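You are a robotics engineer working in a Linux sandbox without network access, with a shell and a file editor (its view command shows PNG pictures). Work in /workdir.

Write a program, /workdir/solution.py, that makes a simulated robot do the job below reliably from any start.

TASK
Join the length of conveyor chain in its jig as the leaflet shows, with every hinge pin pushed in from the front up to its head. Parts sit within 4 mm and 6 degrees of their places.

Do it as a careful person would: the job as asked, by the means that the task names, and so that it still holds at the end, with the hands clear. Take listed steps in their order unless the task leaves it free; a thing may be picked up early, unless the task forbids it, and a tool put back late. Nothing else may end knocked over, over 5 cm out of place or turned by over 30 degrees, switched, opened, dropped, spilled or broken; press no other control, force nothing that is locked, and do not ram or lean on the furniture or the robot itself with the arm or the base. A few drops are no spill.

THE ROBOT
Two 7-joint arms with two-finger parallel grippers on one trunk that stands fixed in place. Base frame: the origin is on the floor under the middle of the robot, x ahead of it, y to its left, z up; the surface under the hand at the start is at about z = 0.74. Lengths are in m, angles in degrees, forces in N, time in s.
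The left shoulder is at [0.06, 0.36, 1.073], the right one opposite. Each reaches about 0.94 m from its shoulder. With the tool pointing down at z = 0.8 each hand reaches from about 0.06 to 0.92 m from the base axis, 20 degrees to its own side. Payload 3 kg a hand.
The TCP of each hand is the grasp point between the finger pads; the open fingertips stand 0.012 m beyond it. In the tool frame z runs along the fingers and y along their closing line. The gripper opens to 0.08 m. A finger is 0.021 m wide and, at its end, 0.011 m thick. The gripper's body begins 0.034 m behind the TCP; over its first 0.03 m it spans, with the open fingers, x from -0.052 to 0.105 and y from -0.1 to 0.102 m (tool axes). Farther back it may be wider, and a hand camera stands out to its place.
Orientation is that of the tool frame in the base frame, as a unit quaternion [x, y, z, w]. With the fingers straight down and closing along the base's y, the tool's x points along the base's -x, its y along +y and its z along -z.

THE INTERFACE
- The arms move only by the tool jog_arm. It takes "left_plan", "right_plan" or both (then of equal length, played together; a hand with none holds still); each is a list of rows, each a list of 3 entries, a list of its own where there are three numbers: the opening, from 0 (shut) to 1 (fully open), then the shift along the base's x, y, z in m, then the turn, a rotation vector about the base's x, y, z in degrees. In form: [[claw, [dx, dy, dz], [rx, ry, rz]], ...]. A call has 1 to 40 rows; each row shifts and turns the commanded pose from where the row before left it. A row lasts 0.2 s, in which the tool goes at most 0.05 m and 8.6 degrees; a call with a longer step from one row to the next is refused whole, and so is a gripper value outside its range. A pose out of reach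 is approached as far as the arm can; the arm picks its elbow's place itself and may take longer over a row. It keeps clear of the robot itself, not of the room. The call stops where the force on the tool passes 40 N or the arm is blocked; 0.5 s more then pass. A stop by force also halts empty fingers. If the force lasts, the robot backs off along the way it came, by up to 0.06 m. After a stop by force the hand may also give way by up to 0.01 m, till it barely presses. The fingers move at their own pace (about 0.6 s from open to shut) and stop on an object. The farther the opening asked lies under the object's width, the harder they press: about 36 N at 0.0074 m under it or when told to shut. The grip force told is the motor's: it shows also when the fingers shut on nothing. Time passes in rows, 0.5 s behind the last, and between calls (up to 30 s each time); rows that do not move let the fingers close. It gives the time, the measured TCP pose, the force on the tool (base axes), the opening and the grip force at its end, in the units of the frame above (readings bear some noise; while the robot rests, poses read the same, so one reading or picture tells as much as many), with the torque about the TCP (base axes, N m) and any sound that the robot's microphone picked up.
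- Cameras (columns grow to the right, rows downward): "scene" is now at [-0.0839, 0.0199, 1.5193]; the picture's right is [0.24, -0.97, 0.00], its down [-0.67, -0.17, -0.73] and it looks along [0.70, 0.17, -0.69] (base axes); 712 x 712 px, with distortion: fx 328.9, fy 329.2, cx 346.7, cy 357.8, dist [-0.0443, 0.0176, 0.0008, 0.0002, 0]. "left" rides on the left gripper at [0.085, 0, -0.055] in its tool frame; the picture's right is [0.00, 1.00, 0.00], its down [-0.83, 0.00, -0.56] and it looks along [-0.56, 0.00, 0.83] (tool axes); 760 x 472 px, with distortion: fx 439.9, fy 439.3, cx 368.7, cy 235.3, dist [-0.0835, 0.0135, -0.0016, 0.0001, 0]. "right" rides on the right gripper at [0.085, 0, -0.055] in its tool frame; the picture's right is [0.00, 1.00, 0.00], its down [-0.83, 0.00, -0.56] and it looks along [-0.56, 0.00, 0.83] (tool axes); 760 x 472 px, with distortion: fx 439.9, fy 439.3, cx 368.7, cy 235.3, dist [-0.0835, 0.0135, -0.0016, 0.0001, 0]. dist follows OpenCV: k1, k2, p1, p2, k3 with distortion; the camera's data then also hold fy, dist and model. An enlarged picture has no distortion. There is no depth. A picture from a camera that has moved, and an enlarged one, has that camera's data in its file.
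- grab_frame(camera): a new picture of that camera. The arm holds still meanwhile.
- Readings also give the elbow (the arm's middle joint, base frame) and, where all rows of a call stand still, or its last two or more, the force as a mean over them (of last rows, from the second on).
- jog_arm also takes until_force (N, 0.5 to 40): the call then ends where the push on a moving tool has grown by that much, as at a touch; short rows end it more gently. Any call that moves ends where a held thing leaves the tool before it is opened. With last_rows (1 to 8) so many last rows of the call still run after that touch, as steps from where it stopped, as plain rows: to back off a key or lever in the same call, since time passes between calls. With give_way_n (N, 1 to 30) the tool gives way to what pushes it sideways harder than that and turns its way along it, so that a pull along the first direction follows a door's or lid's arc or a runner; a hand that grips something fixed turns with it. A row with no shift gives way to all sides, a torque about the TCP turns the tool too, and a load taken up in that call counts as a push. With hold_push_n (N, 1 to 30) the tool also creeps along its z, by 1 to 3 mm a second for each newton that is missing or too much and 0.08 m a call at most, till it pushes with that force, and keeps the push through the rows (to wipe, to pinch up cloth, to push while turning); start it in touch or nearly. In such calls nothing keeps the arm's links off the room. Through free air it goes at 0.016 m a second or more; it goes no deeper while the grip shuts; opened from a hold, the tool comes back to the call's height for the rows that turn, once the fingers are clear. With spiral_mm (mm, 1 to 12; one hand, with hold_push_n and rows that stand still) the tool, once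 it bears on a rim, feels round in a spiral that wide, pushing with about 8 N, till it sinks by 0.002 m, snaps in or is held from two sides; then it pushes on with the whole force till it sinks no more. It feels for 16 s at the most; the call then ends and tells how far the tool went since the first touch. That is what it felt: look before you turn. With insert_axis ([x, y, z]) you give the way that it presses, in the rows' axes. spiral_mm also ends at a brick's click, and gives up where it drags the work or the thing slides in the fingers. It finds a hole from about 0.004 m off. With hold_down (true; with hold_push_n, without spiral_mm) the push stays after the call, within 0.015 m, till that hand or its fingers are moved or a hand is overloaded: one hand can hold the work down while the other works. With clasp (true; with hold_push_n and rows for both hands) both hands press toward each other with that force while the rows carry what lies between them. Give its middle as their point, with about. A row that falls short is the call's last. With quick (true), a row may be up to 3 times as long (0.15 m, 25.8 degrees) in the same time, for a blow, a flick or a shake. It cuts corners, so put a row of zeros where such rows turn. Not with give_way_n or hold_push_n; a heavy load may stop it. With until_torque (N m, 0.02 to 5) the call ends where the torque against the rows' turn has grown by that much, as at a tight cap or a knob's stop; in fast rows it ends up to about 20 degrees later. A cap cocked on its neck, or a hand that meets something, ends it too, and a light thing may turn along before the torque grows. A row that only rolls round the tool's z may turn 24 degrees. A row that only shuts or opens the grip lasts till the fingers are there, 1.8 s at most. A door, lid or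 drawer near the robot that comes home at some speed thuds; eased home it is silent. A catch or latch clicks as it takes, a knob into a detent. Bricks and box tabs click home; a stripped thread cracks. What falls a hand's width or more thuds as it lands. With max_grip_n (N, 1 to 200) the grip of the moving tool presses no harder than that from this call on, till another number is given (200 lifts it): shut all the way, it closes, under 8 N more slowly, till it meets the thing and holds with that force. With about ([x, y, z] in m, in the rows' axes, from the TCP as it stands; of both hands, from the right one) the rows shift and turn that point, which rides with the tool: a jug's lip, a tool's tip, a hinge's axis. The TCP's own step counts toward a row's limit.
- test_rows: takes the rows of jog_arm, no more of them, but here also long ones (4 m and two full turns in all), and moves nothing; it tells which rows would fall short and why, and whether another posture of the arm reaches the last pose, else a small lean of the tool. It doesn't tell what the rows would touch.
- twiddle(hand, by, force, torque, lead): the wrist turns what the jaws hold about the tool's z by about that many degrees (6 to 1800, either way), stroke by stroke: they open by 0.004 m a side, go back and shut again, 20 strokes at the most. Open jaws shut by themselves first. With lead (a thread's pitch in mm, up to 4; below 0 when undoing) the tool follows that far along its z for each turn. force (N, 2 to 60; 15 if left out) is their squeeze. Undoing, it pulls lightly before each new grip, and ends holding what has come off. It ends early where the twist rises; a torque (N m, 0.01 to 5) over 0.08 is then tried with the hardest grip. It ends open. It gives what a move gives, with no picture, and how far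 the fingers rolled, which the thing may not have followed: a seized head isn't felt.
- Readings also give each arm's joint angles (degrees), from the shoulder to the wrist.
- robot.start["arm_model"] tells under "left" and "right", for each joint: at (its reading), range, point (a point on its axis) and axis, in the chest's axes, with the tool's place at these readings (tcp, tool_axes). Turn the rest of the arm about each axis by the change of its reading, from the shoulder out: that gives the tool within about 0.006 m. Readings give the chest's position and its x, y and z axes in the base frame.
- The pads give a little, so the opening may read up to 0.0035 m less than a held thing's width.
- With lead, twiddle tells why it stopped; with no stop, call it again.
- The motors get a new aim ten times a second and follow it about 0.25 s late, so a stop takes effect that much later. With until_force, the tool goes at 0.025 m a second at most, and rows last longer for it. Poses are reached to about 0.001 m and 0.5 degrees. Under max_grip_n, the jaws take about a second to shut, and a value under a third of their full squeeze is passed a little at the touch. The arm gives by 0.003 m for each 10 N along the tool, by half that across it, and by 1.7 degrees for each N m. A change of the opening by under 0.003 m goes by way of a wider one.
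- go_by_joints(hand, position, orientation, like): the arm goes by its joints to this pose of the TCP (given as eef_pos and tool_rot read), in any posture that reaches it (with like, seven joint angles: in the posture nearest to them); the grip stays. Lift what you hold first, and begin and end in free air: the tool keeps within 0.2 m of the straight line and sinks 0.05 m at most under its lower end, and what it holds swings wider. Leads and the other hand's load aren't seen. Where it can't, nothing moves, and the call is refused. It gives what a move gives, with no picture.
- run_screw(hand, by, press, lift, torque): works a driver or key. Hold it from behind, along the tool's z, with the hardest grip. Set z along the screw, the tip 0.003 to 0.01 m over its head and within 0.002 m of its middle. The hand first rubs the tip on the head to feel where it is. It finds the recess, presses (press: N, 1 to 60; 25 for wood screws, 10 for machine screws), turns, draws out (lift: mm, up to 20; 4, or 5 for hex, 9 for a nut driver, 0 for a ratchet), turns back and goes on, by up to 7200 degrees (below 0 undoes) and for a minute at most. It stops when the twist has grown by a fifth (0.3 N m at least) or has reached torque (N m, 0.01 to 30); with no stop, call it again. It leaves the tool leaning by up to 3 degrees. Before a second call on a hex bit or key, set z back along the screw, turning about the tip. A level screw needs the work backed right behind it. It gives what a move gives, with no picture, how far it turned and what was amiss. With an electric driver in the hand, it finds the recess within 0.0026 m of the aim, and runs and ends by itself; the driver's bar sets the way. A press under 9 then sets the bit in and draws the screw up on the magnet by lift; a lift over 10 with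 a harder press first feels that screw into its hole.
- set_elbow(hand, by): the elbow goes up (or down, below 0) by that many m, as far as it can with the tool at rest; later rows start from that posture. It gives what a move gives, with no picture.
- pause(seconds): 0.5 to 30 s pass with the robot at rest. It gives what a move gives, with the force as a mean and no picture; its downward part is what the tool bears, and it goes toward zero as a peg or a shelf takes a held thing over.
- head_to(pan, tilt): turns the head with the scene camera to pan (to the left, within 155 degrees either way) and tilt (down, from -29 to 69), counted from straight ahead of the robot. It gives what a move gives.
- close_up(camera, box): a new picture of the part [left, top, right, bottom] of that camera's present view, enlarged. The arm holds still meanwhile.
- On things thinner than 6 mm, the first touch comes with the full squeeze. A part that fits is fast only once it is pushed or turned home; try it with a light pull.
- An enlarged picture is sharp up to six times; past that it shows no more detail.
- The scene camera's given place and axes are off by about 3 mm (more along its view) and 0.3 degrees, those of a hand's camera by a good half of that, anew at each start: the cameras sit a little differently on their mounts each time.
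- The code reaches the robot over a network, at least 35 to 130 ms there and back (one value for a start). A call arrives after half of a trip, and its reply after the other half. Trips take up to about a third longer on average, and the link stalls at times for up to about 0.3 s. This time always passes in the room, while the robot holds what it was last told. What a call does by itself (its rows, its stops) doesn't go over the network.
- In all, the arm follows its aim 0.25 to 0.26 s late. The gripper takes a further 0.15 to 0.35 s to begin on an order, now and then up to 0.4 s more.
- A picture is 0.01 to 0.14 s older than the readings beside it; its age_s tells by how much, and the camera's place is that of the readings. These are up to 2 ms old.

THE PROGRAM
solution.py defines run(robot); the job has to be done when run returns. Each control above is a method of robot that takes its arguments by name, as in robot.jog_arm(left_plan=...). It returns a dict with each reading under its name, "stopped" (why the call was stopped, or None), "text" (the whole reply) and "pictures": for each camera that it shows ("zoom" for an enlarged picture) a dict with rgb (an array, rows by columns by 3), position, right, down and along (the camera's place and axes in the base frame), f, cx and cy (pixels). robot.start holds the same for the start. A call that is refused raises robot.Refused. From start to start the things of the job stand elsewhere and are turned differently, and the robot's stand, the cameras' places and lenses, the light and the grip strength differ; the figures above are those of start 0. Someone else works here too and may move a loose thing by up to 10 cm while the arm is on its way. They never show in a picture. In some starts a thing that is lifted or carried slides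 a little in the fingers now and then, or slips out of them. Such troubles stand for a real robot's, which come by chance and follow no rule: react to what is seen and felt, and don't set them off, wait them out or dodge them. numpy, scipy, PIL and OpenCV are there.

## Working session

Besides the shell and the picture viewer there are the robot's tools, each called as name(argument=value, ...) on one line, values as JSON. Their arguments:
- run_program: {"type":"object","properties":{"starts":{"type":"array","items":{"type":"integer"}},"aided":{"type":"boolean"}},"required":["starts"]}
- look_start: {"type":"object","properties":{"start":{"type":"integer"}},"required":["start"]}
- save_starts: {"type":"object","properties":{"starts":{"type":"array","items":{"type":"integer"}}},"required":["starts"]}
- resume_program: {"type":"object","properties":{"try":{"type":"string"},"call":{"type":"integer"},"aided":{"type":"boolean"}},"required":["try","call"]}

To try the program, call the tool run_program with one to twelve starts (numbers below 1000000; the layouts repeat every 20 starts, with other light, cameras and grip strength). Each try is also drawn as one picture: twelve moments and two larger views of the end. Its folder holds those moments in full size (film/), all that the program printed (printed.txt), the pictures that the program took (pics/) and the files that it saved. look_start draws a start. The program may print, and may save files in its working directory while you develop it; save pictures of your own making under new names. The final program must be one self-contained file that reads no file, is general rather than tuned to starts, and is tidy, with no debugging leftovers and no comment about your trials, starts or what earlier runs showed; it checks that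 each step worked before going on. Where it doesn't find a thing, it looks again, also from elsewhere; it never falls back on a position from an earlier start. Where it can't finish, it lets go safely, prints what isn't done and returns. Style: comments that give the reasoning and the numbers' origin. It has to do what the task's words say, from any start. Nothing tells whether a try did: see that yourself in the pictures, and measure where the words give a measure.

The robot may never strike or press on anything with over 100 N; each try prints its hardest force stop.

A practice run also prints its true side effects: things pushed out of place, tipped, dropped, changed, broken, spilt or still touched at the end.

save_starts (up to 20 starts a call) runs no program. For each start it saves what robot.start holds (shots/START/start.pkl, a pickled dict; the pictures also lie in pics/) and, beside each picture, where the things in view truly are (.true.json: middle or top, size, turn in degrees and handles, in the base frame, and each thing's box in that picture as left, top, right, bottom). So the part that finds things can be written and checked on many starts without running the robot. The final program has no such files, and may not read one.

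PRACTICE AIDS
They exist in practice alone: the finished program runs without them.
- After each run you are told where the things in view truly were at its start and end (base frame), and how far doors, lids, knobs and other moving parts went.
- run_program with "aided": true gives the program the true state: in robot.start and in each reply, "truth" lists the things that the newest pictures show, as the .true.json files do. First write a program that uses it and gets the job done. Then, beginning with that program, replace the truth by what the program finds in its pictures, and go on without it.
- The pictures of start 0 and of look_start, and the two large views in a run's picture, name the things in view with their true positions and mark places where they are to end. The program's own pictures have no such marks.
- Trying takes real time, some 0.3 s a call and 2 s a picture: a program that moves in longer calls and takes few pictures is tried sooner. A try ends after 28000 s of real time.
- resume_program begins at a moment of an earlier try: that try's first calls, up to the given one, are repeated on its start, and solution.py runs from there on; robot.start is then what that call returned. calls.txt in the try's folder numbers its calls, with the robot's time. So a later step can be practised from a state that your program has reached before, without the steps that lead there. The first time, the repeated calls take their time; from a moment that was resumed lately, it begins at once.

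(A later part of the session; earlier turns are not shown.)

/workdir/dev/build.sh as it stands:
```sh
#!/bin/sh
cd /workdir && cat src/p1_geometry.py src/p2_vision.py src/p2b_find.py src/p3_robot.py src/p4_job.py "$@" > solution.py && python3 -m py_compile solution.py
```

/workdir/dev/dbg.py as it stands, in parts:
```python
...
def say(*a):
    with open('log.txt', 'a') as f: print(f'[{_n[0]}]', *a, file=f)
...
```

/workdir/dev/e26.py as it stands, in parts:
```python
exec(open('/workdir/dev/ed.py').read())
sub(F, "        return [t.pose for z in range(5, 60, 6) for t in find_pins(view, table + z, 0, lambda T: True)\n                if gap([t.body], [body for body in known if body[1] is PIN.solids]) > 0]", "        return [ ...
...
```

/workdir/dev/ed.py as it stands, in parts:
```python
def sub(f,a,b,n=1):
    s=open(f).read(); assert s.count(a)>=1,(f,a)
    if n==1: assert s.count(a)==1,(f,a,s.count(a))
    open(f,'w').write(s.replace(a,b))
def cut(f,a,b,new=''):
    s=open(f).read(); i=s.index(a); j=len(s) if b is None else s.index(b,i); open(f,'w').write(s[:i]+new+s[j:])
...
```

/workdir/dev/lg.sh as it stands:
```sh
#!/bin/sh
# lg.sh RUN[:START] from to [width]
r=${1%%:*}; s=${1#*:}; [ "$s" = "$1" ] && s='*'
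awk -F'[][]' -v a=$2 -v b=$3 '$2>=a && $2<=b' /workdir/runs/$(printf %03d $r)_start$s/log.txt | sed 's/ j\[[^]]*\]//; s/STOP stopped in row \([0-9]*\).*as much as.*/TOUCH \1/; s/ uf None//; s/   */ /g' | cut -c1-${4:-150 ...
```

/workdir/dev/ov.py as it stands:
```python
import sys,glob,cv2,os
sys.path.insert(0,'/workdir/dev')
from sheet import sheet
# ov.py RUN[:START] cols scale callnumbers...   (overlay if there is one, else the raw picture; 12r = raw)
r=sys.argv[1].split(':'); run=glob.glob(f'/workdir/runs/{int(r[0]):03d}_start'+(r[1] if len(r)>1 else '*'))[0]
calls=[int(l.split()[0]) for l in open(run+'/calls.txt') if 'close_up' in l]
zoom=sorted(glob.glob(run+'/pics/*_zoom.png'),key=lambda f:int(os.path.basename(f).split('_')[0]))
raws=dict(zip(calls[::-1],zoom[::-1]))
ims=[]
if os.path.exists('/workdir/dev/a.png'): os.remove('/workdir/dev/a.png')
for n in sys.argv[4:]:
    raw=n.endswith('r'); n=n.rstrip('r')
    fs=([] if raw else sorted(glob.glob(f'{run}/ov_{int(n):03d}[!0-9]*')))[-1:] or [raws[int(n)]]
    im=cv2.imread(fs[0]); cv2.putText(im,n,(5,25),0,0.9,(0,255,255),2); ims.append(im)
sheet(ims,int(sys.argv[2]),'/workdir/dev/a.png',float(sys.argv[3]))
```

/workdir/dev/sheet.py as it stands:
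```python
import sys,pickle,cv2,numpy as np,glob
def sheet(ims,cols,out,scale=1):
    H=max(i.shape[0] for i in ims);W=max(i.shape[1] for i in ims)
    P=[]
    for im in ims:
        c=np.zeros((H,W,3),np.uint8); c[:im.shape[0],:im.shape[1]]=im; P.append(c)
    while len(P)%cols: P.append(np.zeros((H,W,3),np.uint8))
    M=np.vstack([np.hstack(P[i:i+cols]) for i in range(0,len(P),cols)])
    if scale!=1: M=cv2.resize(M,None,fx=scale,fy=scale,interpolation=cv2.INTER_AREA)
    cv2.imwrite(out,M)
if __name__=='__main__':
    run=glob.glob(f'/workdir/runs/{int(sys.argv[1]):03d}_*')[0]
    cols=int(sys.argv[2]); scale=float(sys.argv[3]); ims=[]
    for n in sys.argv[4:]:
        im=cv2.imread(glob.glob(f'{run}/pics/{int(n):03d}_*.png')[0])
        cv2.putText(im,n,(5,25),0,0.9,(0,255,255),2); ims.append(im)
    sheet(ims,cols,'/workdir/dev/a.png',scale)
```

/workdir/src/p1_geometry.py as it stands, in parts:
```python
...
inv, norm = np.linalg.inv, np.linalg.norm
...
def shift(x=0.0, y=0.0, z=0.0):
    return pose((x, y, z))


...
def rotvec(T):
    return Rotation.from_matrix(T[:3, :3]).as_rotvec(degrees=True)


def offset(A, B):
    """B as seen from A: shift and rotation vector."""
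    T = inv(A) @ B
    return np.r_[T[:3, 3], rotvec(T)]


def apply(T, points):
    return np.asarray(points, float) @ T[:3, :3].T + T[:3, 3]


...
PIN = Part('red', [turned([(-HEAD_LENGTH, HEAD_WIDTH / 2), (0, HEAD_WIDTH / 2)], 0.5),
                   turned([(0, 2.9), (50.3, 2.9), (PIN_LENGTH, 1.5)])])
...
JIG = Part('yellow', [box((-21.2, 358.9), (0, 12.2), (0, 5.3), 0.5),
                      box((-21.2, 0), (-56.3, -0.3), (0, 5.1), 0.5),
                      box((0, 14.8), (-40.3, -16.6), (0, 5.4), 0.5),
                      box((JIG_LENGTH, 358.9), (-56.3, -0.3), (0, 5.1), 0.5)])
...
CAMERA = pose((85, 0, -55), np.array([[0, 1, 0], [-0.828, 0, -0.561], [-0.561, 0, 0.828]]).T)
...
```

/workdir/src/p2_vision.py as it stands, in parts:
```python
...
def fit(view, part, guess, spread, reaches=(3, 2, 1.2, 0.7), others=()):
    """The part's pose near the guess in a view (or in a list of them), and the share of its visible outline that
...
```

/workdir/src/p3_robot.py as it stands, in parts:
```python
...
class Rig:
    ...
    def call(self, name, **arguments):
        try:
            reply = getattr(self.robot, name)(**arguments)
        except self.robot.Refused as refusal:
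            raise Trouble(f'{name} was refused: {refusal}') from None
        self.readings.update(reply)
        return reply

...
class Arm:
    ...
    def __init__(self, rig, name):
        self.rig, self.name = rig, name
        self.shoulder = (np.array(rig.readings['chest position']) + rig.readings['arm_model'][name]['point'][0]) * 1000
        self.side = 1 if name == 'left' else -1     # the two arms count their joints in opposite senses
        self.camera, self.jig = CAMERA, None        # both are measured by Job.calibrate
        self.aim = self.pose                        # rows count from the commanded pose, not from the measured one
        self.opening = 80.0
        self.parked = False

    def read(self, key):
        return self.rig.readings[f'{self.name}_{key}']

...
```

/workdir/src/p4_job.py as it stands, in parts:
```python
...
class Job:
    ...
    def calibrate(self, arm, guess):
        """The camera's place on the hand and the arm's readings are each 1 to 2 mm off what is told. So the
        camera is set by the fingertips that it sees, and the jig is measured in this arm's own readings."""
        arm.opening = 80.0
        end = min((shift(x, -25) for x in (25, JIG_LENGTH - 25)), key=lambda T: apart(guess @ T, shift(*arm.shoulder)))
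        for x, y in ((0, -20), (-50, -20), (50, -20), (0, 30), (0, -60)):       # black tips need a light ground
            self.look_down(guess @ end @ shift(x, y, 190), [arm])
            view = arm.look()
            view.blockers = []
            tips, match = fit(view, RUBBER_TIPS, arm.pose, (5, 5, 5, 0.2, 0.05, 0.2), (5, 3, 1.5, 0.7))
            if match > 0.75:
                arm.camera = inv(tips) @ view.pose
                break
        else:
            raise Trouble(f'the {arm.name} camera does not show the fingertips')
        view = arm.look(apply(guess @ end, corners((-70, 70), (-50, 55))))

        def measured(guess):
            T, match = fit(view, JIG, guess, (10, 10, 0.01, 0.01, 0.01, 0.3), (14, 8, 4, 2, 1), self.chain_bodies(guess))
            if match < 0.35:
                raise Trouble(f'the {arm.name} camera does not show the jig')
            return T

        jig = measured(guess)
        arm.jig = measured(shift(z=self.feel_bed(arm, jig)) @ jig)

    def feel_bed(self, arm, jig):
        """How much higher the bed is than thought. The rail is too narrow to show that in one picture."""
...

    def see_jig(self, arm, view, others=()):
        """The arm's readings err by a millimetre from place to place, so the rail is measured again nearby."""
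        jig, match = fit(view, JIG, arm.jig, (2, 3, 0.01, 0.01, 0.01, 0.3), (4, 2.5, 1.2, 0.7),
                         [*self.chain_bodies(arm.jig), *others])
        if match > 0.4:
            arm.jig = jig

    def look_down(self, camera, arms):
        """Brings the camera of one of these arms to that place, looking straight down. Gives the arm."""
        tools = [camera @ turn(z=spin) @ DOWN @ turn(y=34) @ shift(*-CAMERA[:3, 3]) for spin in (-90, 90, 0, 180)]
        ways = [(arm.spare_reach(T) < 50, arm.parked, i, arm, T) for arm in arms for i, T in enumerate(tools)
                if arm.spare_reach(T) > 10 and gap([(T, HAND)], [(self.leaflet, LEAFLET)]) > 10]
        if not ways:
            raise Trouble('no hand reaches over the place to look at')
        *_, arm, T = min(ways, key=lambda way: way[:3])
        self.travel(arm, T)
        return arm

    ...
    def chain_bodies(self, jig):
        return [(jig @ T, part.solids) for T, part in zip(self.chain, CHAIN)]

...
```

```bash
cd /workdir && cat > dev/e27.py <<'E'
exec(open('/workdir/dev/ed.py').read())
cut(J,"    def see_jig(self","    def look_down(self",'''    def see_jig(self, arm, view, others=()):
        """The arm's readings err by a millimetre from place to place, so the rail is measured again nearby. A stop
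        that barely shows is easily mistaken: where it says more than that, the jig isn't shifted lengthwise."""
        for lengthwise in (2, 0.01):
            jig, match = fit(view, JIG, arm.jig, (lengthwise, 3, 0.01, 0.01, 0.01, 0.3), (4, 2.5, 1.2, 0.7),
                             [*self.chain_bodies(arm.jig), *others])
            if match > 0.4 and abs(offset(arm.first_jig, jig)[0]) < 1.3:
                arm.jig = jig
                break

''')
sub(J,"arm.jig = measured(shift(z=self.feel_bed(arm, jig)) @ jig)","arm.jig = arm.first_jig = measured(shift(z=self.feel_bed(arm, jig)) @ jig)")
sub(R,"self.camera, self.jig = CAMERA, None        # both are measured by Job.calibrate","self.camera, self.jig, self.first_jig = CAMERA, None, None      # measured by Job.calibrate")
E
cat dev/ed.py; python3 dev/e27.py; grep -n "def see_jig" -A12 src/p4_job.py; dev/lg.sh 25:98 40 100 170 | grep -v "see_jig\|SWING\|see_link fit\|see_link best\|gaps"
```

```text
def sub(f,a,b,n=1):
    s=open(f).read(); assert s.count(a)>=1,(f,a)
    if n==1: assert s.count(a)==1,(f,a,s.count(a))
    open(f,'w').write(s.replace(a,b))
def cut(f,a,b,new=''):
    s=open(f).read(); i=s.index(a); j=len(s) if b is None else s.index(b,i); open(f,'w').write(s[:i]+new+s[j:])
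G,V,F,R,J=['/workdir/src/'+n for n in ('p1_geometry.py','p2_vision.py','p2b_find.py','p3_robot.py','p4_job.py')]
207:    def see_jig(self, arm, view, others=()):
208-        """The arm's readings err by a millimetre from place to place, so the rail is measured again nearby. A stop
209-        that barely shows is easily mistaken: where it says more than that, the jig isn't shifted lengthwise."""
210-        for lengthwise in (2, 0.01):
211-            jig, match = fit(view, JIG, arm.jig, (lengthwise, 3, 0.01, 0.01, 0.01, 0.3), (4, 2.5, 1.2, 0.7),
212-                             [*self.chain_bodies(arm.jig), *others])
213-            if match > 0.4 and abs(offset(arm.first_jig, jig)[0]) < 1.3:
214-                arm.jig = jig
215-                break
216-
217-    def look_down(self, camera, arms):
218-        """Brings the camera of one of these arms to that place, looking straight down. Gives the arm."""
219-        tools = [camera @ turn(z=spin) @ DOWN @ turn(y=34) @ shift(*-CAMERA[:3, 3]) for spin in (-90, 90, 0, 180)]
[40] t74 l rows 3 d[-2.2 -1.3 -0. ] -> [661.2 296.4 837.4] F[-0.2 0. -0.2] w67.6 
[41] t78 l rows 14 d[ 0. -0. -66.6] uf 4 -> [661. 297.1 770.9] F[ 0.7 -0.5 0.3] w67.6 
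[42] t79 l rows 5 d[ 0. -0. -12.] uf 6 -> [661.1 297.3 759.6] F[-0.7 -0.9 -0.5] w67.6 
[43] t81 l rows 1 d[0. 0. 0.] -> [661. 297.4 759.6] F[ 0.4 -1.2 0. ] w55.6 
[44] t85 l rows 18 d[ -41.9 -265.4 85.7] -> [618. 31.8 844.3] F[-0.4 0.1 -1.2] w55.6 
[44] LAY_LINK 1 0
[45] t87 l rows 7 d[-86.1 0.1 -33. ] -> [532.3 32.3 811.5] F[-0.2 0. 0.5] w0.0 STOP stopped in row 7 (left hand): the held thing left the tool; the commanded pose is now 
[45] TROUBLE in lay_link the left arm stopped: stopped in row 7 (left hand): the held thing left the tool; the commanded pose is now the measured one
[45] RECOVER
[45] SURVEY
[46] t90 l rows 10 d[-28.7 19.9 261.7] -> [ 504.7 52.4 1073.6] F[1. 0.3 0.9] w0.0 
[48] noted [('w', 556, 358, 748, -65, 0.78), ('w', 579, 232, 748, -75, 0.77), ('w', 412, -78, 749, 174, 0.73), ('b', 763, 130, 761, 175, 0.63), ('w', 436, 153, 749, 42, 0
[49] noted [('w', 412, -77, 749, 174, 0.72), ('w', 649, -124, 749, 155, 0.68), ('r', 652, -389, 763, -90, 0.89), ('r', 653, -360, 763, -90, 0.89), ('r', 652, -240, 763, -
[49] SEARCH
[51] t100 l rows 6 d[ 0.4 -0.1 -126. ] -> [513.3 67.8 945.3] F[-0.9 -0.8 0.5] w0.0 
[52] noted [('w', 438, 154, 749, 42, 0.74), ('w', 579, 232, 749, -76, 0.69), ('w', 650, -124, 750, 154, 0.63)]
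[53] t102 l rows 5 d[-39.9 -70.1 0. ] -> [474.1 -3.4 947.6] F[-0.6 -0.6 -0.3] w0.0 
[54] noted [('w', 413, -77, 750, 174, 0.77), ('w', 437, 154, 748, 42, 0.75)]
[54] tumbled blue (array([674., -33., 756.]), 'z axis', array([ 0.79, -0.2 , -0.57]), np.float64(0.62))
[55] t120 l rows 7 d[ -4.6 113.6 -95. ] -> [467.5 112.6 851.5] F[ 0.2 -1. -0.1] w0.0 
[56] link 0 at [-0.33 -0.03 0.27 0.08] 
[56] ADD_LINK 1
[56] plan [763. 130. 761.] left cost 0 open 68 risk 0.0 reach 57 None
[57] t124 l rows 13 d[294.9 19.6 -14.6] -> [762.5 130.5 837.7] F[ 0.5 -0.1 0.2] w68.2 
[58] noted [('b', 762, 130, 762, 174, 0.7)]
[58] plan [762. 130. 762.] left cost 0 open 68 risk 0.0 reach 59 None
[59] t126 l rows 3 d[-0.6 -0.7 -0. ] -> [762.3 129.7 837.6] F[-0.2 -0.1 -0.6] w68.2 
[60] t130 l rows 14 d[ -0. -0. -66.1] uf 4 -> [762.8 129.7 772.1] F[-0.6 -0.4 -0.7] w68.2 
[61] t131 l rows 4 d[ -0. -0. -12.] uf 6 -> [762.4 129.8 759.7] F[-0.2 -0.1 -0.4] w68.2 
[62] t133 l rows 1 d[0. 0. 0.] -> [762.2 129.6 759.7] F[-0.4 -0.4 -0.2] w55.5 
[63] t138 l rows 22 d[-143.4 -97.7 85.1] -> [619.1 32.9 844.7] F[ 0.6 1.3 -0.5] w55.5 
[63] LAY_LINK 1 0
[64] t140 l rows 7 d[-85.7 -0.2 -33. ] -> [533.3 32.6 810.8] F[-1. 0.3 -1.3] w55.5 
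[65] see_held fit blue match 0.85 off [-0.18 0.02 0.08 0.03 0.04 0.03]
[65] held [-0.33 0.02 -0.23 0.16 0.12 -0.3 ]
[65] link 0 at [-0.52 0.18 -0.18 0.07] 
[66] t142 l rows 7 d[ -0.4 0.2 -20.3] uf 6 -> [532.4 32.5 791.9] F[ 0.2 -0.2 -0.5] w55.5 
[67] t144 l rows 11 d[ 5. 0. -0.] uf 2 -> [535.2 31.9 791.6] F[-0.6 0.5 -0.4] w55.5 TOUCH 9
[68] t145 l rows 1 d[ 0.4 0. -0. ] uf 7 -> [535.2 31.8 791.7] F[ 0.3 -0.3 -0.5] w55.5 
[69] t148 l rows 12 d[ 0.3 17.1 -0. ] uf 7 -> [535.7 48.1 791.5] F[-3.6 -0.9 -0.3] w55.5 
[70] t149 l rows 3 d[-0. 1.3 -0. ] uf 6 -> [535.5 50. 791.4] F[-3.5 -1.1 -0.3] w55.5 
[71] t150 l rows 2 d[-0. 0.6 -0. ] uf 6 -> [535.5 50.2 791.5] F[-3.2 -1. -0.7] w55.5 
[72] t151 l rows 1 d[-0. 0.4 -0. ] uf 6 -> [535.3 51.2 791.6] F[-2.6 -0.7 -1. ] w55.5 
[73] t152 l rows 10 d[ 0. 0. -4.5] uf 2 -> [535.3 51.4 790.3] F[-0.9 -0.1 0.1] w55.5 TOUCH 4
[74] t154 l rows 1 d[0. 0. 0.] -> [535.4 50.6 790.3] F[0.5 0.3 0.6] w67.8 
[75] t155 l rows 4 d[ 0. 0. 60.] -> [534.5 51. 850.7] F[0.9 0.3 0.2] w67.8 
[76] link 0 at [-0.48 0.22 -0.08 0.02] 
[76] link 1 at [1.43 0. 0.04 0.61] 
[76] SET_RIGHT
[77] t157 l rows 4 d[ -0.7 -2. -41.1] -> [534.3 50.5 810.6] F[-0.3 -0.5 0.4] w67.8 
[78] t159 l rows 7 d[ 0. 0. -20.] uf 6 -> [535. 49.1 788.3] F[-0.8 0.6 1. ] w67.8 
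[79] t160 l rows 1 d[0. 0.2 0.6] uf 6 -> [535. 49.2 789.3] F[-0.1 -0.4 0.5] w67.8 
[80] t161 l rows 1 d[0. 0. 0.] -> [535. 49.3 789.2] F[-0.3 0.2 -0.2] w55.5 
[81] t162 l rows 1 d[-0. 0.4 -0. ] uf 8 -> [535. 49.3 789.2] F[0.4 0.3 0.1] w55.5 
[82] t163 l rows 4 d[-0. 1.6 -0. ] uf 8 -> [535.5 51.2 789.9] F[-0.2 -0.7 -0.1] w55.5 
[83] t164 l rows 2 d[ 1. 0. -0.] uf 5 -> [535.4 51.3 789.8] F[ 0.1 -0.5 -0.7] w55.5 
[84] t166 l rows 1 d[0. 0. 0.] -> [535.5 51.3 789.8] F[ 0.1 -0.5 -0.4] w67.8 
[85] t170 l rows 21 d[-67.9 19.3 62.8] -> [469.4 71.2 852.4] F[-0.4 0. 0.2] w67.8 
[86] link 0 at [-0.43 -0.13 0.23 0.12] 
[86] link 1 at [-0.91 -0.04 0.35 0.34] 
[86] ADD_PIN 1
[86] plan [ 652. -210. 763.] right cost 0.0 open 17 risk 0.0 reach 218 None
[87] t173 l rows 7 d[ 0. 0. 221.1] -> [ 466.7 69.8 1070.9] F[-0.8 -0.2 -0.2] w67.8 
[90] t182 r rows 8 d[ -0. -0.3 -205.6] -> [ 480.1 -195.2 868.3] F[ 0.5 0.3 -1.1] w79.9 
[91] calibrate fit black match 1.00 off [ 0.34 -1.11 1.17 -0.01 -0. 0.01]
[93] t185 r rows 10 d[ 54.7 14.8 -70.9] -> [ 533.9 -180.6 797.1] F[ 0.8 -1.3 0.5] w4.5 
[94] t191 r rows 40 d[ 0. 0. -27.3] uf 3 -> [ 533.6 -180.6 782.3] F[ 0.1 -0.2 -0.6] w4.5 TOUCH 25
[94] calibrated right cam [ 1.1 0.94 -0.78 0. -0. -0.01] jig [564.45 118.9 770.3 ] [ 0.08 0.7 0.1 -0. -0. -0.13]
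[95] t193 r rows 8 d[ 84.2 -28.8 55. ] -> [ 619.4 -208.5 837.9] F[-0.6 0.4 0.1] w17.3 
[96] noted [('w', 652, -125, 748, 154, 0.69), ('r', 653, -240, 763, -90, 0.92), ('r', 653, -210, 763, -90, 0.9), ('r', 653, -300, 763, -90, 0.89), ('r', 653, -269, 763, -
[96] plan [ 653. -210. 763.] right cost 0.0 open 17 risk 0.0 reach 218 None
[97] t195 r rows 3 d[ 0.6 -0.4 0. ] -> [ 619.3 -209.4 837.9] F[0.2 0.3 0.1] w17.3 
[98] t198 r rows 11 d[ 0. 0. -54.] uf 4 -> [ 619.4 -209.6 782.4] F[-0.2 0.6 0. ] w17.3 
[99] t199 r rows 5 d[ 0. 0. -12.] uf 6 -> [ 618.7 -210.2 769.7] F[ 0. 0.4 -0.3] w17.3 
[100] t200 r rows 1 d[ 0.3 -0.1 0.9] uf 6 -> [ 618.8 -210.6 771. ] F[-0.7 -0.4 0.2] w17.3 
```

```bash
cd /workdir && grep -n "ADD_LINK\| plan \|PUT_DOWN\|inspect" runs/025_start98/log.txt | cut -c1-130 | sed -n 1,60p | grep -v "open 17"
```

```text
15:[16] ADD_LINK 0
16:[16]  plan [474.  51. 749.] left cost 0 open 68 risk 0.0 reach 277 None
20:[19]  plan [474.  51. 749.] left cost 0 open 68 risk 0.0 reach 277 None
46:[37] ADD_LINK 1
47:[37]  plan [663. 299. 760.] left cost 0 open 68 risk 0.0 reach 188 None
50:[39]  plan [661. 297. 762.] left cost 0 open 68 risk 0.0 reach 190 None
77:[56] ADD_LINK 1
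78:[56]  plan [763. 130. 761.] left cost 0 open 68 risk 0.0 reach 57 None
81:[58]  plan [762. 130. 762.] left cost 0 open 68 risk 0.0 reach 59 None
174:[114] ADD_LINK 2
175:[114]  plan [ 652. -125.  748.] right cost 0 open 68 risk 0.0 reach 159 None
178:[116]  plan [ 650. -125.  748.] right cost 0 open 68 risk 0.0 reach 162 None
210:[138] ADD_LINK 3
211:[138]  plan [413. -77. 750.] right cost 0 open 68 risk 0.0 reach 338 None
214:[140]  plan [412. -78. 749.] right cost 0 open 68 risk 0.0 reach 340 None
329:[199] ADD_LINK 4
330:[199]  plan [437. 154. 748.] right cost 0 open 68 risk 0.0 reach 158 None
333:[201]  plan [438. 155. 748.] right cost 0 open 68 risk 0.0 reach 156 None
366:[222] ADD_LINK 5
367:[222]  plan [674. -33. 756.] right cost 19.0 open 70 risk 0.0 reach 58 [739.  94.]
370:[224]  inspect fit blue match 0.71 off [ 0.53 -0.71  0.03 -0.48 -0.87 -0.08]
371:[224]  plan [673. -34. 756.] right cost 19.0 open 70 risk 0.0 reach 61 [739.  94.]
376:[228] PUT_DOWN
381:[232]  plan [739.  94. 762.] left cost 0 open 68 risk 0.0 reach 68 None
387:[237]  plan [735.  99. 762.] left cost 0 open 68 risk 0.0 reach 73 None
507:[301] ADD_LINK 6
508:[301]  plan [579. 232. 749.] left cost 0 open 68 risk 0.0 reach 258 None
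514:[306]  plan [579. 233. 749.] left cost 0 open 68 risk 0.0 reach 259 None
544:[324] ADD_LINK 7
545:[324]  plan [556. 358. 748.] left cost 0 open 68 risk 0.0 reach 296 None
548:[326]  plan [556. 359. 749.] left cost 0 open 68 risk 0.0 reach 296 None
```

```bash
cd /workdir && cat > dev/drop.py <<'E'

# ---- development only: lets go of what is carried, over or near the jig ----
_job, _left, _rng = [None], {'link': LINK_DROPS, 'pin': PIN_DROPS}, [None]
_init = Job.__init__
def _ji(self, robot):
    _init(self, robot); _job[0] = self
    _rng[0] = np.random.default_rng(int(robot.start['pictures']['scene']['rgb'].sum()) % 100000)
Job.__init__ = _ji
_jog = Arm.jog
def _dropping(self, poses, **options):
    J = _job[0]; load = J and J.carried
    if load and load.arm is self and not options and len(poses) > 4 and self.opening == 0:
        kind = 'pin' if load.thing.part is PIN else 'link'
        where = [apply(inv(J.jig), apply(T @ load.pose, load.thing.part.middle)) for T in poses]
        ks = [k for k, (x, y, z) in enumerate(where[:-1]) if -40 < x < 380 and -110 < y < 60 and z > 25 and k > 0]
        if ks and _left[kind] and _rng[0].random() < (0.2 if kind == 'link' else 0.2):
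            k = int(_rng[0].choice(ks)); _left[kind] -= 1
            plan = [self.aim] + poses[:k + 1]
            plan += [plan[-1]] * 2
            opens = [0.0] * max(0, k - 2) + [min(1, (self.width + 12) / 80)] * 99
            rows = [[o, ((B[:3, 3] - A[:3, 3]) / 1000).tolist(), rotvec(B @ inv(A)).tolist()] for o, A, B in zip(opens, plan, plan[1:])]
            if len(rows) <= 40:
                self.rig.call('jog_arm', **{f'{self.name}_plan': rows}); self.aim = plan[-1]; self.parked = False
                _jog(self, [self.aim])
                say('DROPPED', load.thing.part.colour, where[k].round()); print('drop', load.thing.part.colour[0], where[k].round()[:2], end=' ')
                return 'lost'
    return _jog(self, poses, **options)
Arm.jog = _dropping
E
echo "LINK_DROPS, PIN_DROPS = 4, 0" > dev/dropn.py; dev/build.sh dev/dbg.py dev/hooks.py dev/dropn.py dev/drop.py
```

```text
(no output)
```

run_program(starts=[100,101,103,105,107,109])

```text
start 100: the program ran to its end; ended at 1079 s after 534 calls; force stops 1, the hardest at 40 N; side effects: none; picture: runs/026_start100/film.png
truly, at the start (base frame, m): plain link middle [0.584, 0.455, 0.748], turned -110.0 degrees; flight link middle [0.479, 0.495, 0.762], turned 163.0 degrees; plain link middle [0.694, 0.4, 0.748], turned 125.0 degrees; plain link middle [0.544, 0.201, 0.748], turned 11.0 degrees; plain link middle [0.522, 0.305, 0.748], turned -142.0 degrees; flight link middle [0.699, 0.507, 0.762], turned -56.0 degrees; plain link middle [0.54, 0.094, 0.748], turned 64.0 degrees; plain link middle [0.74, 0.178, 0.748], turned 95.0 degrees; hinge pin middle [0.752, -0.011, 0.763], turned -90.0 degrees; hinge pin middle [0.752, -0.041, 0.763], turned -90.0 degrees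; hinge pin middle [0.752, -0.069, 0.763], turned -90.0 degrees; hinge pin middle [0.752, -0.101, 0.763], turned -90.0 degrees; hinge pin middle [0.752, -0.129, 0.763], turned -90.0 degrees; hinge pin middle [0.752, -0.161, 0.763], turned -90.0 degrees; hinge pin middle [0.752, -0.189, 0.763], turned -90.0 degrees
truly, at the end (base frame, m): plain link middle [0.635, 0.172, 0.778], turned -90.0 degrees; flight link middle [0.635, 0.091, 0.792], turned -90.0 degrees; plain link middle [0.635, 0.011, 0.778], turned -90.0 degrees; plain link middle [0.635, 0.212, 0.778], turned -90.0 degrees; plain link middle [0.635, 0.051, 0.778], turned -89.0 degrees; flight link middle [0.635, 0.252, 0.792], turned -90.0 degrees; plain link middle [0.635, 0.291, 0.778], turned -90.0 degrees; plain link middle [0.635, 0.131, 0.778], turned -90.0 degrees; hinge pin middle [0.63, 0.272, 0.777], turned -90.0 degrees; hinge pin middle [0.63, 0.232, 0.777], turned -90.0 degrees; hinge pin middle [0.63, 0.192, 0.777], turned -90.0 degrees; hinge pin middle [0.63, 0.151, 0.777], turned -90.0 degrees
drop b [248. -32.] [231] link 6: the left arm stopped: lost
drop b [249.  48.] [258] link 6: the left arm stopped: lost
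links 8 pins 7 t 1070 {'recover': 3, 'survey': 3, 'add_link': 10, 'lay_link': 10, 'add_pin': 7, 'thread_pin': 7, 'press_pin': 7, 'seat_pin': 14, 'put_down': 5, 'set_right': 4}
The chain is joined and every pin is home.

start 101: the program ran to its end; ended at 2977 s after 617 calls; force stops 0; side effects: none; picture: runs/026_start101/film.png
truly, at the start (base frame, m): plain link middle [0.522, 0.209, 0.748], turned -101.0 degrees; flight link middle [0.649, 0.276, 0.762], turned 83.0 degrees; plain link middle [0.768, 0.372, 0.748], turned -43.0 degrees; plain link middle [0.645, 0.471, 0.748], turned -160.0 degrees; plain link middle [0.54, 0.047, 0.748], turned 39.0 degrees; flight link middle [0.568, 0.332, 0.762], turned 2.0 degrees; plain link middle [0.515, -0.068, 0.748], turned -62.0 degrees; plain link middle [0.743, 0.043, 0.748], turned 126.0 degrees; hinge pin middle [0.752, -0.16, 0.763], turned -90.0 degrees; hinge pin middle [0.752, -0.19, 0.763], turned -90.0 degrees; hinge pin middle [0.752, -0.219, 0.763], turned -90.0 degrees; hinge pin middle [0.752, -0.25, 0.763], turned -90.0 degrees; hinge pin middle [0.752, -0.279, 0.763], turned -90.0 degrees; hinge pin middle [0.752, -0.31, 0.763], turned -90.0 degrees; hinge pin middle [0.752, -0.339, 0.763], turned -90.0 degrees; chain leaflet middle [0.947, -0.025, 0.873], turned -77.0 degrees
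truly, at the end (base frame, m): plain link middle [0.635, 0.141, 0.778], turned -90.0 degrees; flight link middle [0.635, 0.101, 0.792], turned -90.0 degrees; plain link middle [0.773, 0.097, 0.748], turned -161.0 degrees; plain link middle [0.774, 0.162, 0.748], turned 10.0 degrees; plain link middle [0.54, 0.047, 0.748], turned 39.0 degrees; flight link middle [0.568, 0.332, 0.762], turned 2.0 degrees; plain link middle [0.573, 0.015, 0.757], turned -68.0 degrees; plain link middle [0.743, 0.043, 0.748], turned 127.0 degrees; hinge pin middle [0.63, 0.121, 0.777], turned -90.0 degrees; hinge pin middle [0.752, -0.19, 0.763], turned -90.0 degrees; hinge pin middle [0.752, -0.219, 0.763], turned -90.0 degrees; hinge pin middle [0.752, -0.25, 0.763], turned -90.0 degrees; hinge pin middle [0.752, -0.279, 0.763], turned -90.0 degrees; hinge pin middle [0.752, -0.31, 0.763], turned -90.0 degrees; hinge pin middle [0.752, -0.339, 0.763], turned -90.0 degrees
drop w [101. -65.] [27] link 1: the left arm stopped: lost
[44] link 1: the fingers did not close on the part as they should
drop w [51. 39.] [63] link 1: the left arm stopped: lost
drop w [51. 39.] [85] link 1: the left arm stopped: lost
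[106] link 1: the left arm stopped: stopped in row 10 (left hand): the held thing left the tool; the commanded pose is now the measured one
[234] link 3: the hand met something on the way down
[286] link 3: a part is no longer where it was
[338] link 3: a part is no longer where it was
[393] link 3: the hand met something on the way down
[451] link 3: the part cannot be made out
[503] link 3: a part is no longer where it was
[561] link 3: the part cannot be made out
[615] link 3: a part is no longer where it was
links 2 pins 1 t 2970 {'recover': 13, 'survey': 13, 'add_link': 15, 'lay_link': 3, 'search': 12, 'add_pin': 1, 'thread_pin': 1, 'press_pin': 1, 'seat_pin': 1}
Not done: link 3, link 4, pin 2, pin 3, link 5, link 6, pin 4, pin 5, link 7, link 8, pin 6, pin 7

start 103: the program ran to its end; ended at 1134 s after 540 calls; force stops 0; side effects: none; picture: runs/026_start103/film.png
truly, at the start (base frame, m): plain link middle [0.783, 0.416, 0.748], turned -104.0 degrees; flight link middle [0.736, 0.017, 0.762], turned -8.0 degrees; plain link middle [0.467, 0.108, 0.748], turned 122.0 degrees; plain link middle [0.594, 0.341, 0.748], turned 46.0 degrees; plain link middle [0.682, 0.153, 0.748], turned 0.0 degrees; flight link middle [0.478, 0.411, 0.762], turned 112.0 degrees; plain link middle [0.465, -0.162, 0.748], turned 106.0 degrees; plain link middle [0.785, 0.111, 0.748], turned 18.0 degrees; hinge pin middle [0.702, -0.161, 0.763], turned -90.0 degrees; hinge pin middle [0.702, -0.191, 0.763], turned -90.0 degrees; hinge pin middle [0.702, -0.219, 0.763], turned -90.0 degrees; hinge pin middle [0.702, -0.251, 0.763], turned -90.0 degrees; hinge pin middle [0.702, -0.279, 0.763], turned -90.0 degrees; hinge pin middle [0.702, -0.311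, 0.763], turned -90.0 degrees; hinge pin middle [0.702, -0.339, 0.763], turned -90.0 degrees; chain leaflet middle [0.943, 0.003, 0.873], turned -93.0 degrees
truly, at the end (base frame, m): plain link middle [0.585, -0.019, 0.778], turned -90.0 degrees; flight link middle [0.585, 0.101, 0.792], turned -90.0 degrees; plain link middle [0.585, -0.138, 0.778], turned -91.0 degrees; plain link middle [0.585, 0.021, 0.778], turned -90.0 degrees; plain link middle [0.585, 0.061, 0.778], turned -90.0 degrees; flight link middle [0.585, -0.059, 0.792], turned -90.0 degrees; plain link middle [0.585, 0.141, 0.778], turned -90.0 degrees; plain link middle [0.585, -0.098, 0.778], turned -90.0 degrees; hinge pin middle [0.58, 0.121, 0.777], turned -90.0 degrees; hinge pin middle [0.58, 0.081, 0.777], turned -90.0 degrees; hinge pin middle [0.58, 0.041, 0.777], turned -90.0 degrees; hinge pin middle [0.58, 0.001, 0.777], turned -90.0 degrees
drop w [154. -76.] [37] link 1: the right arm stopped: lost
[47] link 1: the hand met something on the way down
drop b [ 228. -101.] [264] link 6: the left arm stopped: lost
drop b [247.  55.] [292] link 6: the left arm stopped: lost
[321] link 6: the left arm stopped: stopped in row 7 (left hand): the held thing left the tool; the commanded pose is now the measured one
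[448] link 8: the right arm stopped: stopped in row 12 (right hand): the held thing left the tool; the commanded pose is now the measured one
links 8 pins 7 t 1123 {'recover': 7, 'survey': 7, 'add_link': 14, 'lay_link': 10, 'add_pin': 7, 'thread_pin': 7, 'press_pin': 7, 'seat_pin': 14, 'set_right': 1, 'put_down': 5, 'search': 2}
The chain is joined and every pin is home.

start 105: the program ran to its end; ended at 1182 s after 555 calls; force stops 0; side effects: none; picture: runs/026_start105/film.png
truly, at the start (base frame, m): plain link middle [0.484, 0.245, 0.748], turned -145.0 degrees; flight link middle [0.704, 0.067, 0.762], turned -85.0 degrees; plain link middle [0.481, 0.373, 0.748], turned 162.0 degrees; plain link middle [0.831, 0.343, 0.748], turned 72.0 degrees; plain link middle [0.62, 0.354, 0.748], turned 11.0 degrees; flight link middle [0.703, 0.478, 0.762], turned 27.0 degrees; plain link middle [0.449, 0.059, 0.748], turned 76.0 degrees; plain link middle [0.662, 0.164, 0.748], turned -84.0 degrees; hinge pin middle [0.702, -0.11, 0.763], turned -90.0 degrees; hinge pin middle [0.702, -0.14, 0.763], turned -90.0 degrees; hinge pin middle [0.702, -0.169, 0.763], turned -90.0 degrees; hinge pin middle [0.702, -0.2, 0.763], turned -90.0 degrees; hinge pin middle [0.702, -0.229, 0.763], turned -90.0 degrees; hinge pin middle [0.702, -0.26, 0.763], turned -90.0 degrees; hinge pin middle [0.702, -0.289, 0.763], turned -90.0 degrees
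truly, at the end (base frame, m): plain link middle [0.585, 0.192, 0.778], turned -90.0 degrees; flight link middle [0.585, 0.152, 0.792], turned -90.0 degrees; plain link middle [0.585, 0.03, 0.778], turned -90.0 degrees; plain link middle [0.586, -0.09, 0.778], turned -90.0 degrees; plain link middle [0.585, 0.111, 0.778], turned -90.0 degrees; flight link middle [0.585, -0.01, 0.792], turned -90.0 degrees; plain link middle [0.585, 0.07, 0.778], turned -90.0 degrees; plain link middle [0.585, -0.05, 0.778], turned -89.0 degrees; hinge pin middle [0.58, 0.172, 0.777], turned -90.0 degrees; hinge pin middle [0.58, 0.09, 0.777], turned -90.0 degrees; hinge pin middle [0.58, 0.05, 0.777], turned -90.0 degrees; hinge pin middle [0.579, 0.131, 0.777], turned -90.0 degrees
drop w [  36. -104.] [27] link 1: the left arm stopped: lost
drop b [64. 57.] [64] link 2: the left arm stopped: lost
[291] link 6: the left arm stopped: stopped in row 14 (left hand): the held thing left the tool; the commanded pose is now the measured one
drop b [183.  57.] [309] link 6: the left arm stopped: lost
drop b [182.  57.] [326] link 6: the left arm stopped: lost
[465] link 8: the left arm stopped: stopped in row 22 (left hand): the held thing left the tool; the commanded pose is now the measured one
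links 8 pins 7 t 1173 {'recover': 7, 'survey': 7, 'add_link': 14, 'lay_link': 8, 'search': 4, 'add_pin': 7, 'thread_pin': 7, 'press_pin': 7, 'seat_pin': 14, 'put_down': 8}
The chain is joined and every pin is home.

start 107: the program ran to its end; ended at 954 s after 473 calls; force stops 0; side effects: none; picture: runs/026_start107/film.png
truly, at the start (base frame, m): plain link middle [0.602, 0.37, 0.748], turned 174.0 degrees; flight link middle [0.888, 0.348, 0.762], turned -64.0 degrees; plain link middle [0.581, 0.512, 0.748], turned -40.0 degrees; plain link middle [0.793, 0.52, 0.748], turned -131.0 degrees; plain link middle [0.555, 0.124, 0.748], turned 99.0 degrees; flight link middle [0.774, 0.354, 0.762], turned 67.0 degrees; plain link middle [0.574, 0.225, 0.748], turned 18.0 degrees; plain link middle [0.766, 0.068, 0.748], turned -35.0 degrees; hinge pin middle [0.802, -0.061, 0.763], turned -90.0 degrees; hinge pin middle [0.802, -0.091, 0.763], turned -90.0 degrees; hinge pin middle [0.802, -0.119, 0.763], turned -90.0 degrees; hinge pin middle [0.802, -0.151, 0.763], turned -90.0 degrees; hinge pin middle [0.802, -0.179, 0.763], turned -90.0 degrees; hinge pin middle [0.802, -0.211, 0.763], turned -90.0 degrees; hinge pin middle [0.802, -0.239, 0.763], turned -90.0 degrees; chain leaflet middle [0.965, 0.007, 0.873], turned -89.0 degrees
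truly, at the end (base frame, m): plain link middle [0.685, 0.122, 0.778], turned -90.0 degrees; flight link middle [0.685, 0.041, 0.792], turned -91.0 degrees; plain link middle [0.685, 0.0, 0.778], turned -90.0 degrees; plain link middle [0.685, 0.081, 0.778], turned -90.0 degrees; plain link middle [0.685, 0.241, 0.778], turned -90.0 degrees; flight link middle [0.685, 0.202, 0.792], turned -90.0 degrees; plain link middle [0.685, 0.162, 0.778], turned -90.0 degrees; plain link middle [0.685, -0.041, 0.778], turned -90.0 degrees; hinge pin middle [0.68, 0.222, 0.777], turned -90.0 degrees; hinge pin middle [0.679, 0.142, 0.777], turned -90.0 degrees; hinge pin middle [0.679, 0.182, 0.777], turned -90.0 degrees; hinge pin middle [0.68, 0.102, 0.777], turned -90.0 degrees
[20] link 1: a part is no longer where it was
drop w [ 172. -103.] [198] link 5: the left arm stopped: lost
links 8 pins 7 t 946 {'recover': 3, 'survey': 3, 'add_link': 10, 'lay_link': 9, 'add_pin': 7, 'thread_pin': 7, 'press_pin': 8, 'seat_pin': 14, 'put_down': 3, 'set_right': 1}
The chain is joined and every pin is home.

start 109: the program ran to its end; ended at 979 s after 490 calls; force stops 0; side effects: none; picture: runs/026_start109/film.png
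truly, at the start (base frame, m): plain link middle [0.428, 0.333, 0.748], turned 96.0 degrees; flight link middle [0.668, 0.232, 0.762], turned 123.0 degrees; plain link middle [0.599, 0.568, 0.748], turned -28.0 degrees; plain link middle [0.643, 0.059, 0.748], turned -92.0 degrees; plain link middle [0.706, 0.38, 0.748], turned -159.0 degrees; flight link middle [0.517, 0.399, 0.762], turned -141.0 degrees; plain link middle [0.438, 0.237, 0.748], turned 21.0 degrees; plain link middle [0.445, 0.053, 0.748], turned 178.0 degrees; hinge pin middle [0.652, -0.061, 0.763], turned -90.0 degrees; hinge pin middle [0.652, -0.091, 0.763], turned -90.0 degrees; hinge pin middle [0.652, -0.119, 0.763], turned -90.0 degrees; hinge pin middle [0.652, -0.151, 0.763], turned -90.0 degrees; hinge pin middle [0.652, -0.179, 0.763], turned -90.0 degrees; hinge pin middle [0.652, -0.211, 0.763], turned -90.0 degrees; hinge pin middle [0.652, -0.239, 0.763], turned -90.0 degrees; chain leaflet middle [0.843, -0.033, 0.873], turned -85.0 degrees
truly, at the end (base frame, m): plain link middle [0.535, 0.122, 0.778], turned -90.0 degrees; flight link middle [0.535, 0.041, 0.792], turned -91.0 degrees; plain link middle [0.535, 0.082, 0.778], turned -90.0 degrees; plain link middle [0.535, -0.04, 0.778], turned -90.0 degrees; plain link middle [0.535, 0.162, 0.778], turned -90.0 degrees; flight link middle [0.535, 0.202, 0.792], turned -90.0 degrees; plain link middle [0.535, 0.001, 0.778], turned -90.0 degrees; plain link middle [0.535, 0.241, 0.778], turned -90.0 degrees; hinge pin middle [0.53, 0.222, 0.777], turned -90.0 degrees; hinge pin middle [0.53, 0.182, 0.777], turned -90.0 degrees; hinge pin middle [0.53, 0.142, 0.777], turned -90.0 degrees; hinge pin middle [0.53, 0.102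, 0.777], turned -90.0 degrees; hinge pin middle [0.53, 0.061, 0.777], turned -90.0 degrees
drop b [ 87. -33.] [49] link 2: the left arm stopped: lost
[115] link 3: the left arm stopped: stopped in row 16 (left hand): the held thing left the tool; the commanded pose is now the measured one
drop w [206. -31.] [216] link 5: the left arm stopped: lost
links 8 pins 7 t 972 {'recover': 4, 'survey': 4, 'add_link': 11, 'lay_link': 10, 'add_pin': 7, 'thread_pin': 7, 'press_pin': 10, 'seat_pin': 14, 'put_down': 3, 'set_right': 1}
The chain is joined and every pin is home.
```

```bash
cd /workdir && grep -n "STOP" runs/026_start100/log.txt | grep -v "as much\|in row [0-9]* (.* hand): the push" | cut -c1-260 | grep -v "grew\|has grown" | head; echo; dev/lg.sh 26:101 20 290 200 | grep "DROP\|TROUBLE\|tumbled\| plan \|ADD_\|SEARCH\|PUT_\|inspect"
```

```text
365:[230]    t458 l rows 6 d[ 68.1  -0.4 -33. ] uf None -> [632.3  71.6 826.3] F[-0.8  0.1  3.2] w67.5 j[12, 37, 16, 106, -14, 40, -55] STOP stopped in row 5 (left hand): the force on the tool passed its limit at 40 N (the readings 

[20] plan [514. -67. 748.] left cost 0 open 68 risk 0.0 reach 173 None
[27] DROPPED white [101. -65. 63.]
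[27] TROUBLE in lay_link the left arm stopped: lost
[31] SEARCH
[36] ADD_LINK 0
[36] plan [524. 208. 749.] left cost 0 open 68 risk 0.0 reach 303 None
[38] plan [522. 210. 749.] left cost 0 open 68 risk 0.0 reach 306 None
[44] TROUBLE in add_link the fingers did not close on the part as they should
[48] SEARCH
[53] ADD_LINK 0
[53] plan [645. 470. 749.] left cost 0 open 68 risk 0.0 reach 200 None
[55] plan [646. 472. 749.] left cost 0 open 68 risk 0.0 reach 198 None
[63] DROPPED white [51. 39. 63.]
[63] TROUBLE in add_link the left arm stopped: lost
[67] SEARCH
[72] tumbled white None
[76] tumbled white (array([542., 47., 749.]), 'z axis', array([0.02, 0. , 1. ]), np.float64(0.66))
[76] ADD_LINK 0
[76] plan [770. 371. 750.] left cost 0 open 68 risk 0.0 reach 88 None
[78] plan [767. 373. 749.] left cost 0 open 68 risk 0.0 reach 91 None
[85] DROPPED white [51. 39. 63.]
[85] TROUBLE in add_link the left arm stopped: lost
[89] SEARCH
[94] tumbled white (array([773., 98., 750.]), 'z axis', array([-0.02, -0.02, -1. ]), np.float64(0.72))
[98] ADD_LINK 0
[98] plan [494. 288. 749.] left cost 0 open 68 risk 0.0 reach 352 None
[100] plan [495. 290. 749.] left cost 0 open 68 risk 0.0 reach 350 None
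[106] TROUBLE in add_link the left arm stopped: stopped in row 10 (left hand): the held thing left the tool; the commanded pose is now the measured one
[110] SEARCH
[115] tumbled white (array([574., 16., 757.]), 'z axis', array([ 0.28, -0.22, 0.93]), np.float64(0.72))
[119] tumbled white None
[123] tumbled white None
[127] tumbled white None
[131] tumbled white None
[135] tumbled white None
[142] tumbled white None
[149] tumbled white None
[153] tumbled white None
[155] ADD_LINK 0
[155] plan [498. 283. 749.] left cost 0 open 68 risk 0.0 reach 345 None
[158] plan [498. 284. 748.] left cost 0 open 68 risk 0.0 reach 346 None
[175] ADD_LINK 1
[175] plan [649. 275. 761.] left cost 0 open 68 risk 0.0 reach 198 None
[177] plan [648. 275. 762.] left cost 0 open 68 risk 0.0 reach 200 None
[198] ADD_PIN 1
[198] plan [ 753. -159. 763.] right cost 0.0 open 17 risk 0.0 reach 109 None
[208] plan [ 753. -160. 763.] right cost 0.0 open 17 risk 0.0 reach 110 None
[226] ADD_LINK 2
[226] plan [775. 162. 749.] left cost 11.0 open 68 risk 0.2 reach 85 [740. 219.]
[231] inspect fit white match 0.76 off [-2.54 0.47 -0.84 0.35 0.89 0.12]
[231] plan [773. 162. 748.] left cost 11.0 open 68 risk 0.1 reach 84 [740. 219.]
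[234] TROUBLE in add_link the hand met something on the way down
[238] SEARCH
[243] tumbled white (array([574., 16., 757.]), 'z axis', array([ 0.28, -0.22, 0.93]), np.float64(0.72))
[247] tumbled white None
[251] tumbled white None
[255] tumbled white None
[259] tumbled white None
[263] tumbled white None
[270] tumbled white None
[277] tumbled white None
[281] tumbled white None
[283] ADD_LINK 2
[283] plan [578. 15. 747.] left cost 24.0 open 80 risk 7.7 reach 218 [539. -56.]
[286] inspect fit white match 0.31 off [ 0.78 -0.52 0.51 -0.23 -1.14 -0.49]
[286] TROUBLE in add_link a part is no longer where it was
[290] SEARCH
```

```bash
cd /workdir && dev/lg.sh 26:100 222 232 330 | grep -v see_; dev/lg.sh 26:101 226 245 260| grep -v SWING;  python3 dev/ov.py 26:101 3 0.6 231 238 241 243 286 115
```

```text
[222] t442 l rows 29 d[ 0.5 0.1 78.4] -> [513.9 469. 836.7] F[0.3 0.7 0.6] w68.2 
[223] noted [('b', 515, 470, 762, -180, 0.63)]
[223] plan [515. 470. 762.] left cost 0 open 68 risk 0.0 reach 323 None
[224] t444 l rows 3 d[ 1.9 0.7 -0. ] -> [516.6 470.9 837.9] F[-0.5 0.2 -1.1] w68.2 
[225] t448 l rows 14 d[ -0. 0. -66.] uf 4 -> [515.9 469.5 772.9] F[-0.3 -0.3 -0.4] w68.2 
[226] t449 l rows 4 d[ -0. 0. -12.] uf 6 -> [516.7 469.8 761.2] F[-0.8 -1.1 -0.6] w68.2 
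[227] t450 l rows 1 d[-0.7 0. -1.2] uf 6 -> [515.5 469.5 759.1] F[-0.1 -0.1 0.2] w68.2 
[228] t452 l rows 1 d[0. 0. 0.] -> [515.4 470.2 759.2] F[-0.8 -0.8 -0.8] w55.2 
[229] t457 l rows 18 d[ 49.2 -397.6 85. ] -> [562.6 72.4 843.5] F[0. 0. 0.1] w55.2 
[229] LAY_LINK 5 0
[230] t458 l rows 6 d[ 68.1 -0.4 -33. ] -> [632.3 71.6 826.3] F[-0.8 0.1 3.2] w67.5 STOP stopped in row 5 (left hand): the force on the tool passed its limit at 40 N (the readings 
[231] t460 l rows 1 d[0. 0. 0.] -> [632.9 71.7 826.9] F[-0.1 0.4 3.4] w0.0 
[231] DROPPED blue [248. -32. 44.]
[231] TROUBLE in lay_link the left arm stopped: lost
[231] RECOVER
[231] SURVEY
[232] t462 l rows 10 d[-90.4 45.4 261.9] -> [ 542.9 116.2 1086.2] F[-0.4 0.4 0.2] w0.0 
[226] see_jig fit yellow match 0.86 off [ 0.18 -0.08 0. -0. -0. -0.01]
[226] see_link fit white match 0.87 off [ 0.1 -0.44 0. -0.03 -0.08 -0.41]
[226] link 0 at [ 0.63 -0.16 0.58 -0.06] 
[226] see_link fit blue match 0.72 off [ 0.25 0.39 0.71 0.3 0.46 -0.29]
[226] see_link best_fit blue match 0.77 off [-0.04 -0.06 0.32 -0.09 0.08 -0. ]
[226] link 1 at [ 0.65 -0.3 0.46 -0.23] 
[226] gaps {0: 0.0, 1: 0.0}
[226] see_head fit red match 0.91 off [-0.12 0.76 -0. 0. -0. -0. ]
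[226] head -0.14
[226] ADD_LINK 2
[226] plan [775. 162. 749.] left cost 11.0 open 68 risk 0.2 reach 85 [740. 219.]
[227] t781 r rows 9 d[-116.5 -110. 220.9] -> [ 453.4 10.7 1074.2] F[-1.2 -0.8 0.2] w0.1 
[230] t790 l rows 14 d[ 193.7 -53.9 -234.2] -> [774. 161.7 838.1] F[-0.5 -0.2 0.9] w67.9 
[231] noted [('w', 772, 162, 749, 10, 0.58)]
[231] inspect fit white match 0.76 off [-2.54 0.47 -0.84 0.35 0.89 0.12]
[231] plan [773. 162. 748.] left cost 11.0 open 68 risk 0.1 reach 84 [740. 219.]
[232] t793 l rows 3 d[-2.3 -0.1 -0. ] -> [772. 161.3 838.2] F[0.2 0.1 0.1] w67.9 
[233] t796 l rows 14 d[ -0. 0. -68.] uf 4 -> [771.4 161.7 770.4] F[-0.1 0.4 0.3] w67.8 
[234] t798 l rows 4 d[ -0. 0. -12.] uf 6 -> [771.9 161.4 770.2] F[ 0.1 -0.7 0.2] w67.9 TOUCH 3
[234] TROUBLE in add_link the hand met something on the way down
[234] RECOVER
[234] SURVEY
[235] t801 l rows 15 d[-191.3 53.4 302.8] -> [ 580.2 215.5 1073.4] F[-0.2 -0.2 0. ] w67.9 
[237] noted [('w', 772, 161, 750, 10, 0.8), ('b', 571, 332, 761, 2, 0.66), ('w', 540, 48, 749, 39, 0.57), ('w', 744, 43, 748, -53, 0.54)]
[238] noted [('w', 743, 42, 748, -53, 0.54), ('r', 752, -280, 763, -90, 0.96), ('r', 752, -251, 763, -90, 0.94), ('r', 752, -220, 763, -90, 0.92), ('r', 752, -311, 763, -90, 0.91), ('r', 752, -340, 763, -90, 0.9), ('r', 752, -191, 763, -90, 0.9)]
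[238] SEARCH
[240] t814 l rows 6 d[ -0.5 0. -126.1] -> [519.7 216.5 947.6] F[ 0.9 -0.2 0.5] w67.9 
[241] noted [('b', 570, 331, 762, 2, 0.73)]
[242] t818 l rows 5 d[-40.1 -69.9 -0. ] -> [478.7 146.2 947.6] F[ 0.1 -0.4 -0.8] w67.9 
[243] noted [('b', 570, 332, 762, 2, 0.71)]
[243] tumbled white (array([574., 16., 757.]), 'z axis', array([ 0.28, -0.22, 0.93]), np.float64(0.72))
[244] t850 l rows 6 d[ 65.4 -112.3 -0. ] -> [545. 33.3 947.1] F[ 0. 0.1 -0.3] w67.9 
[245] noted [('w', 542, 47, 749, 39, 0.65)]
```

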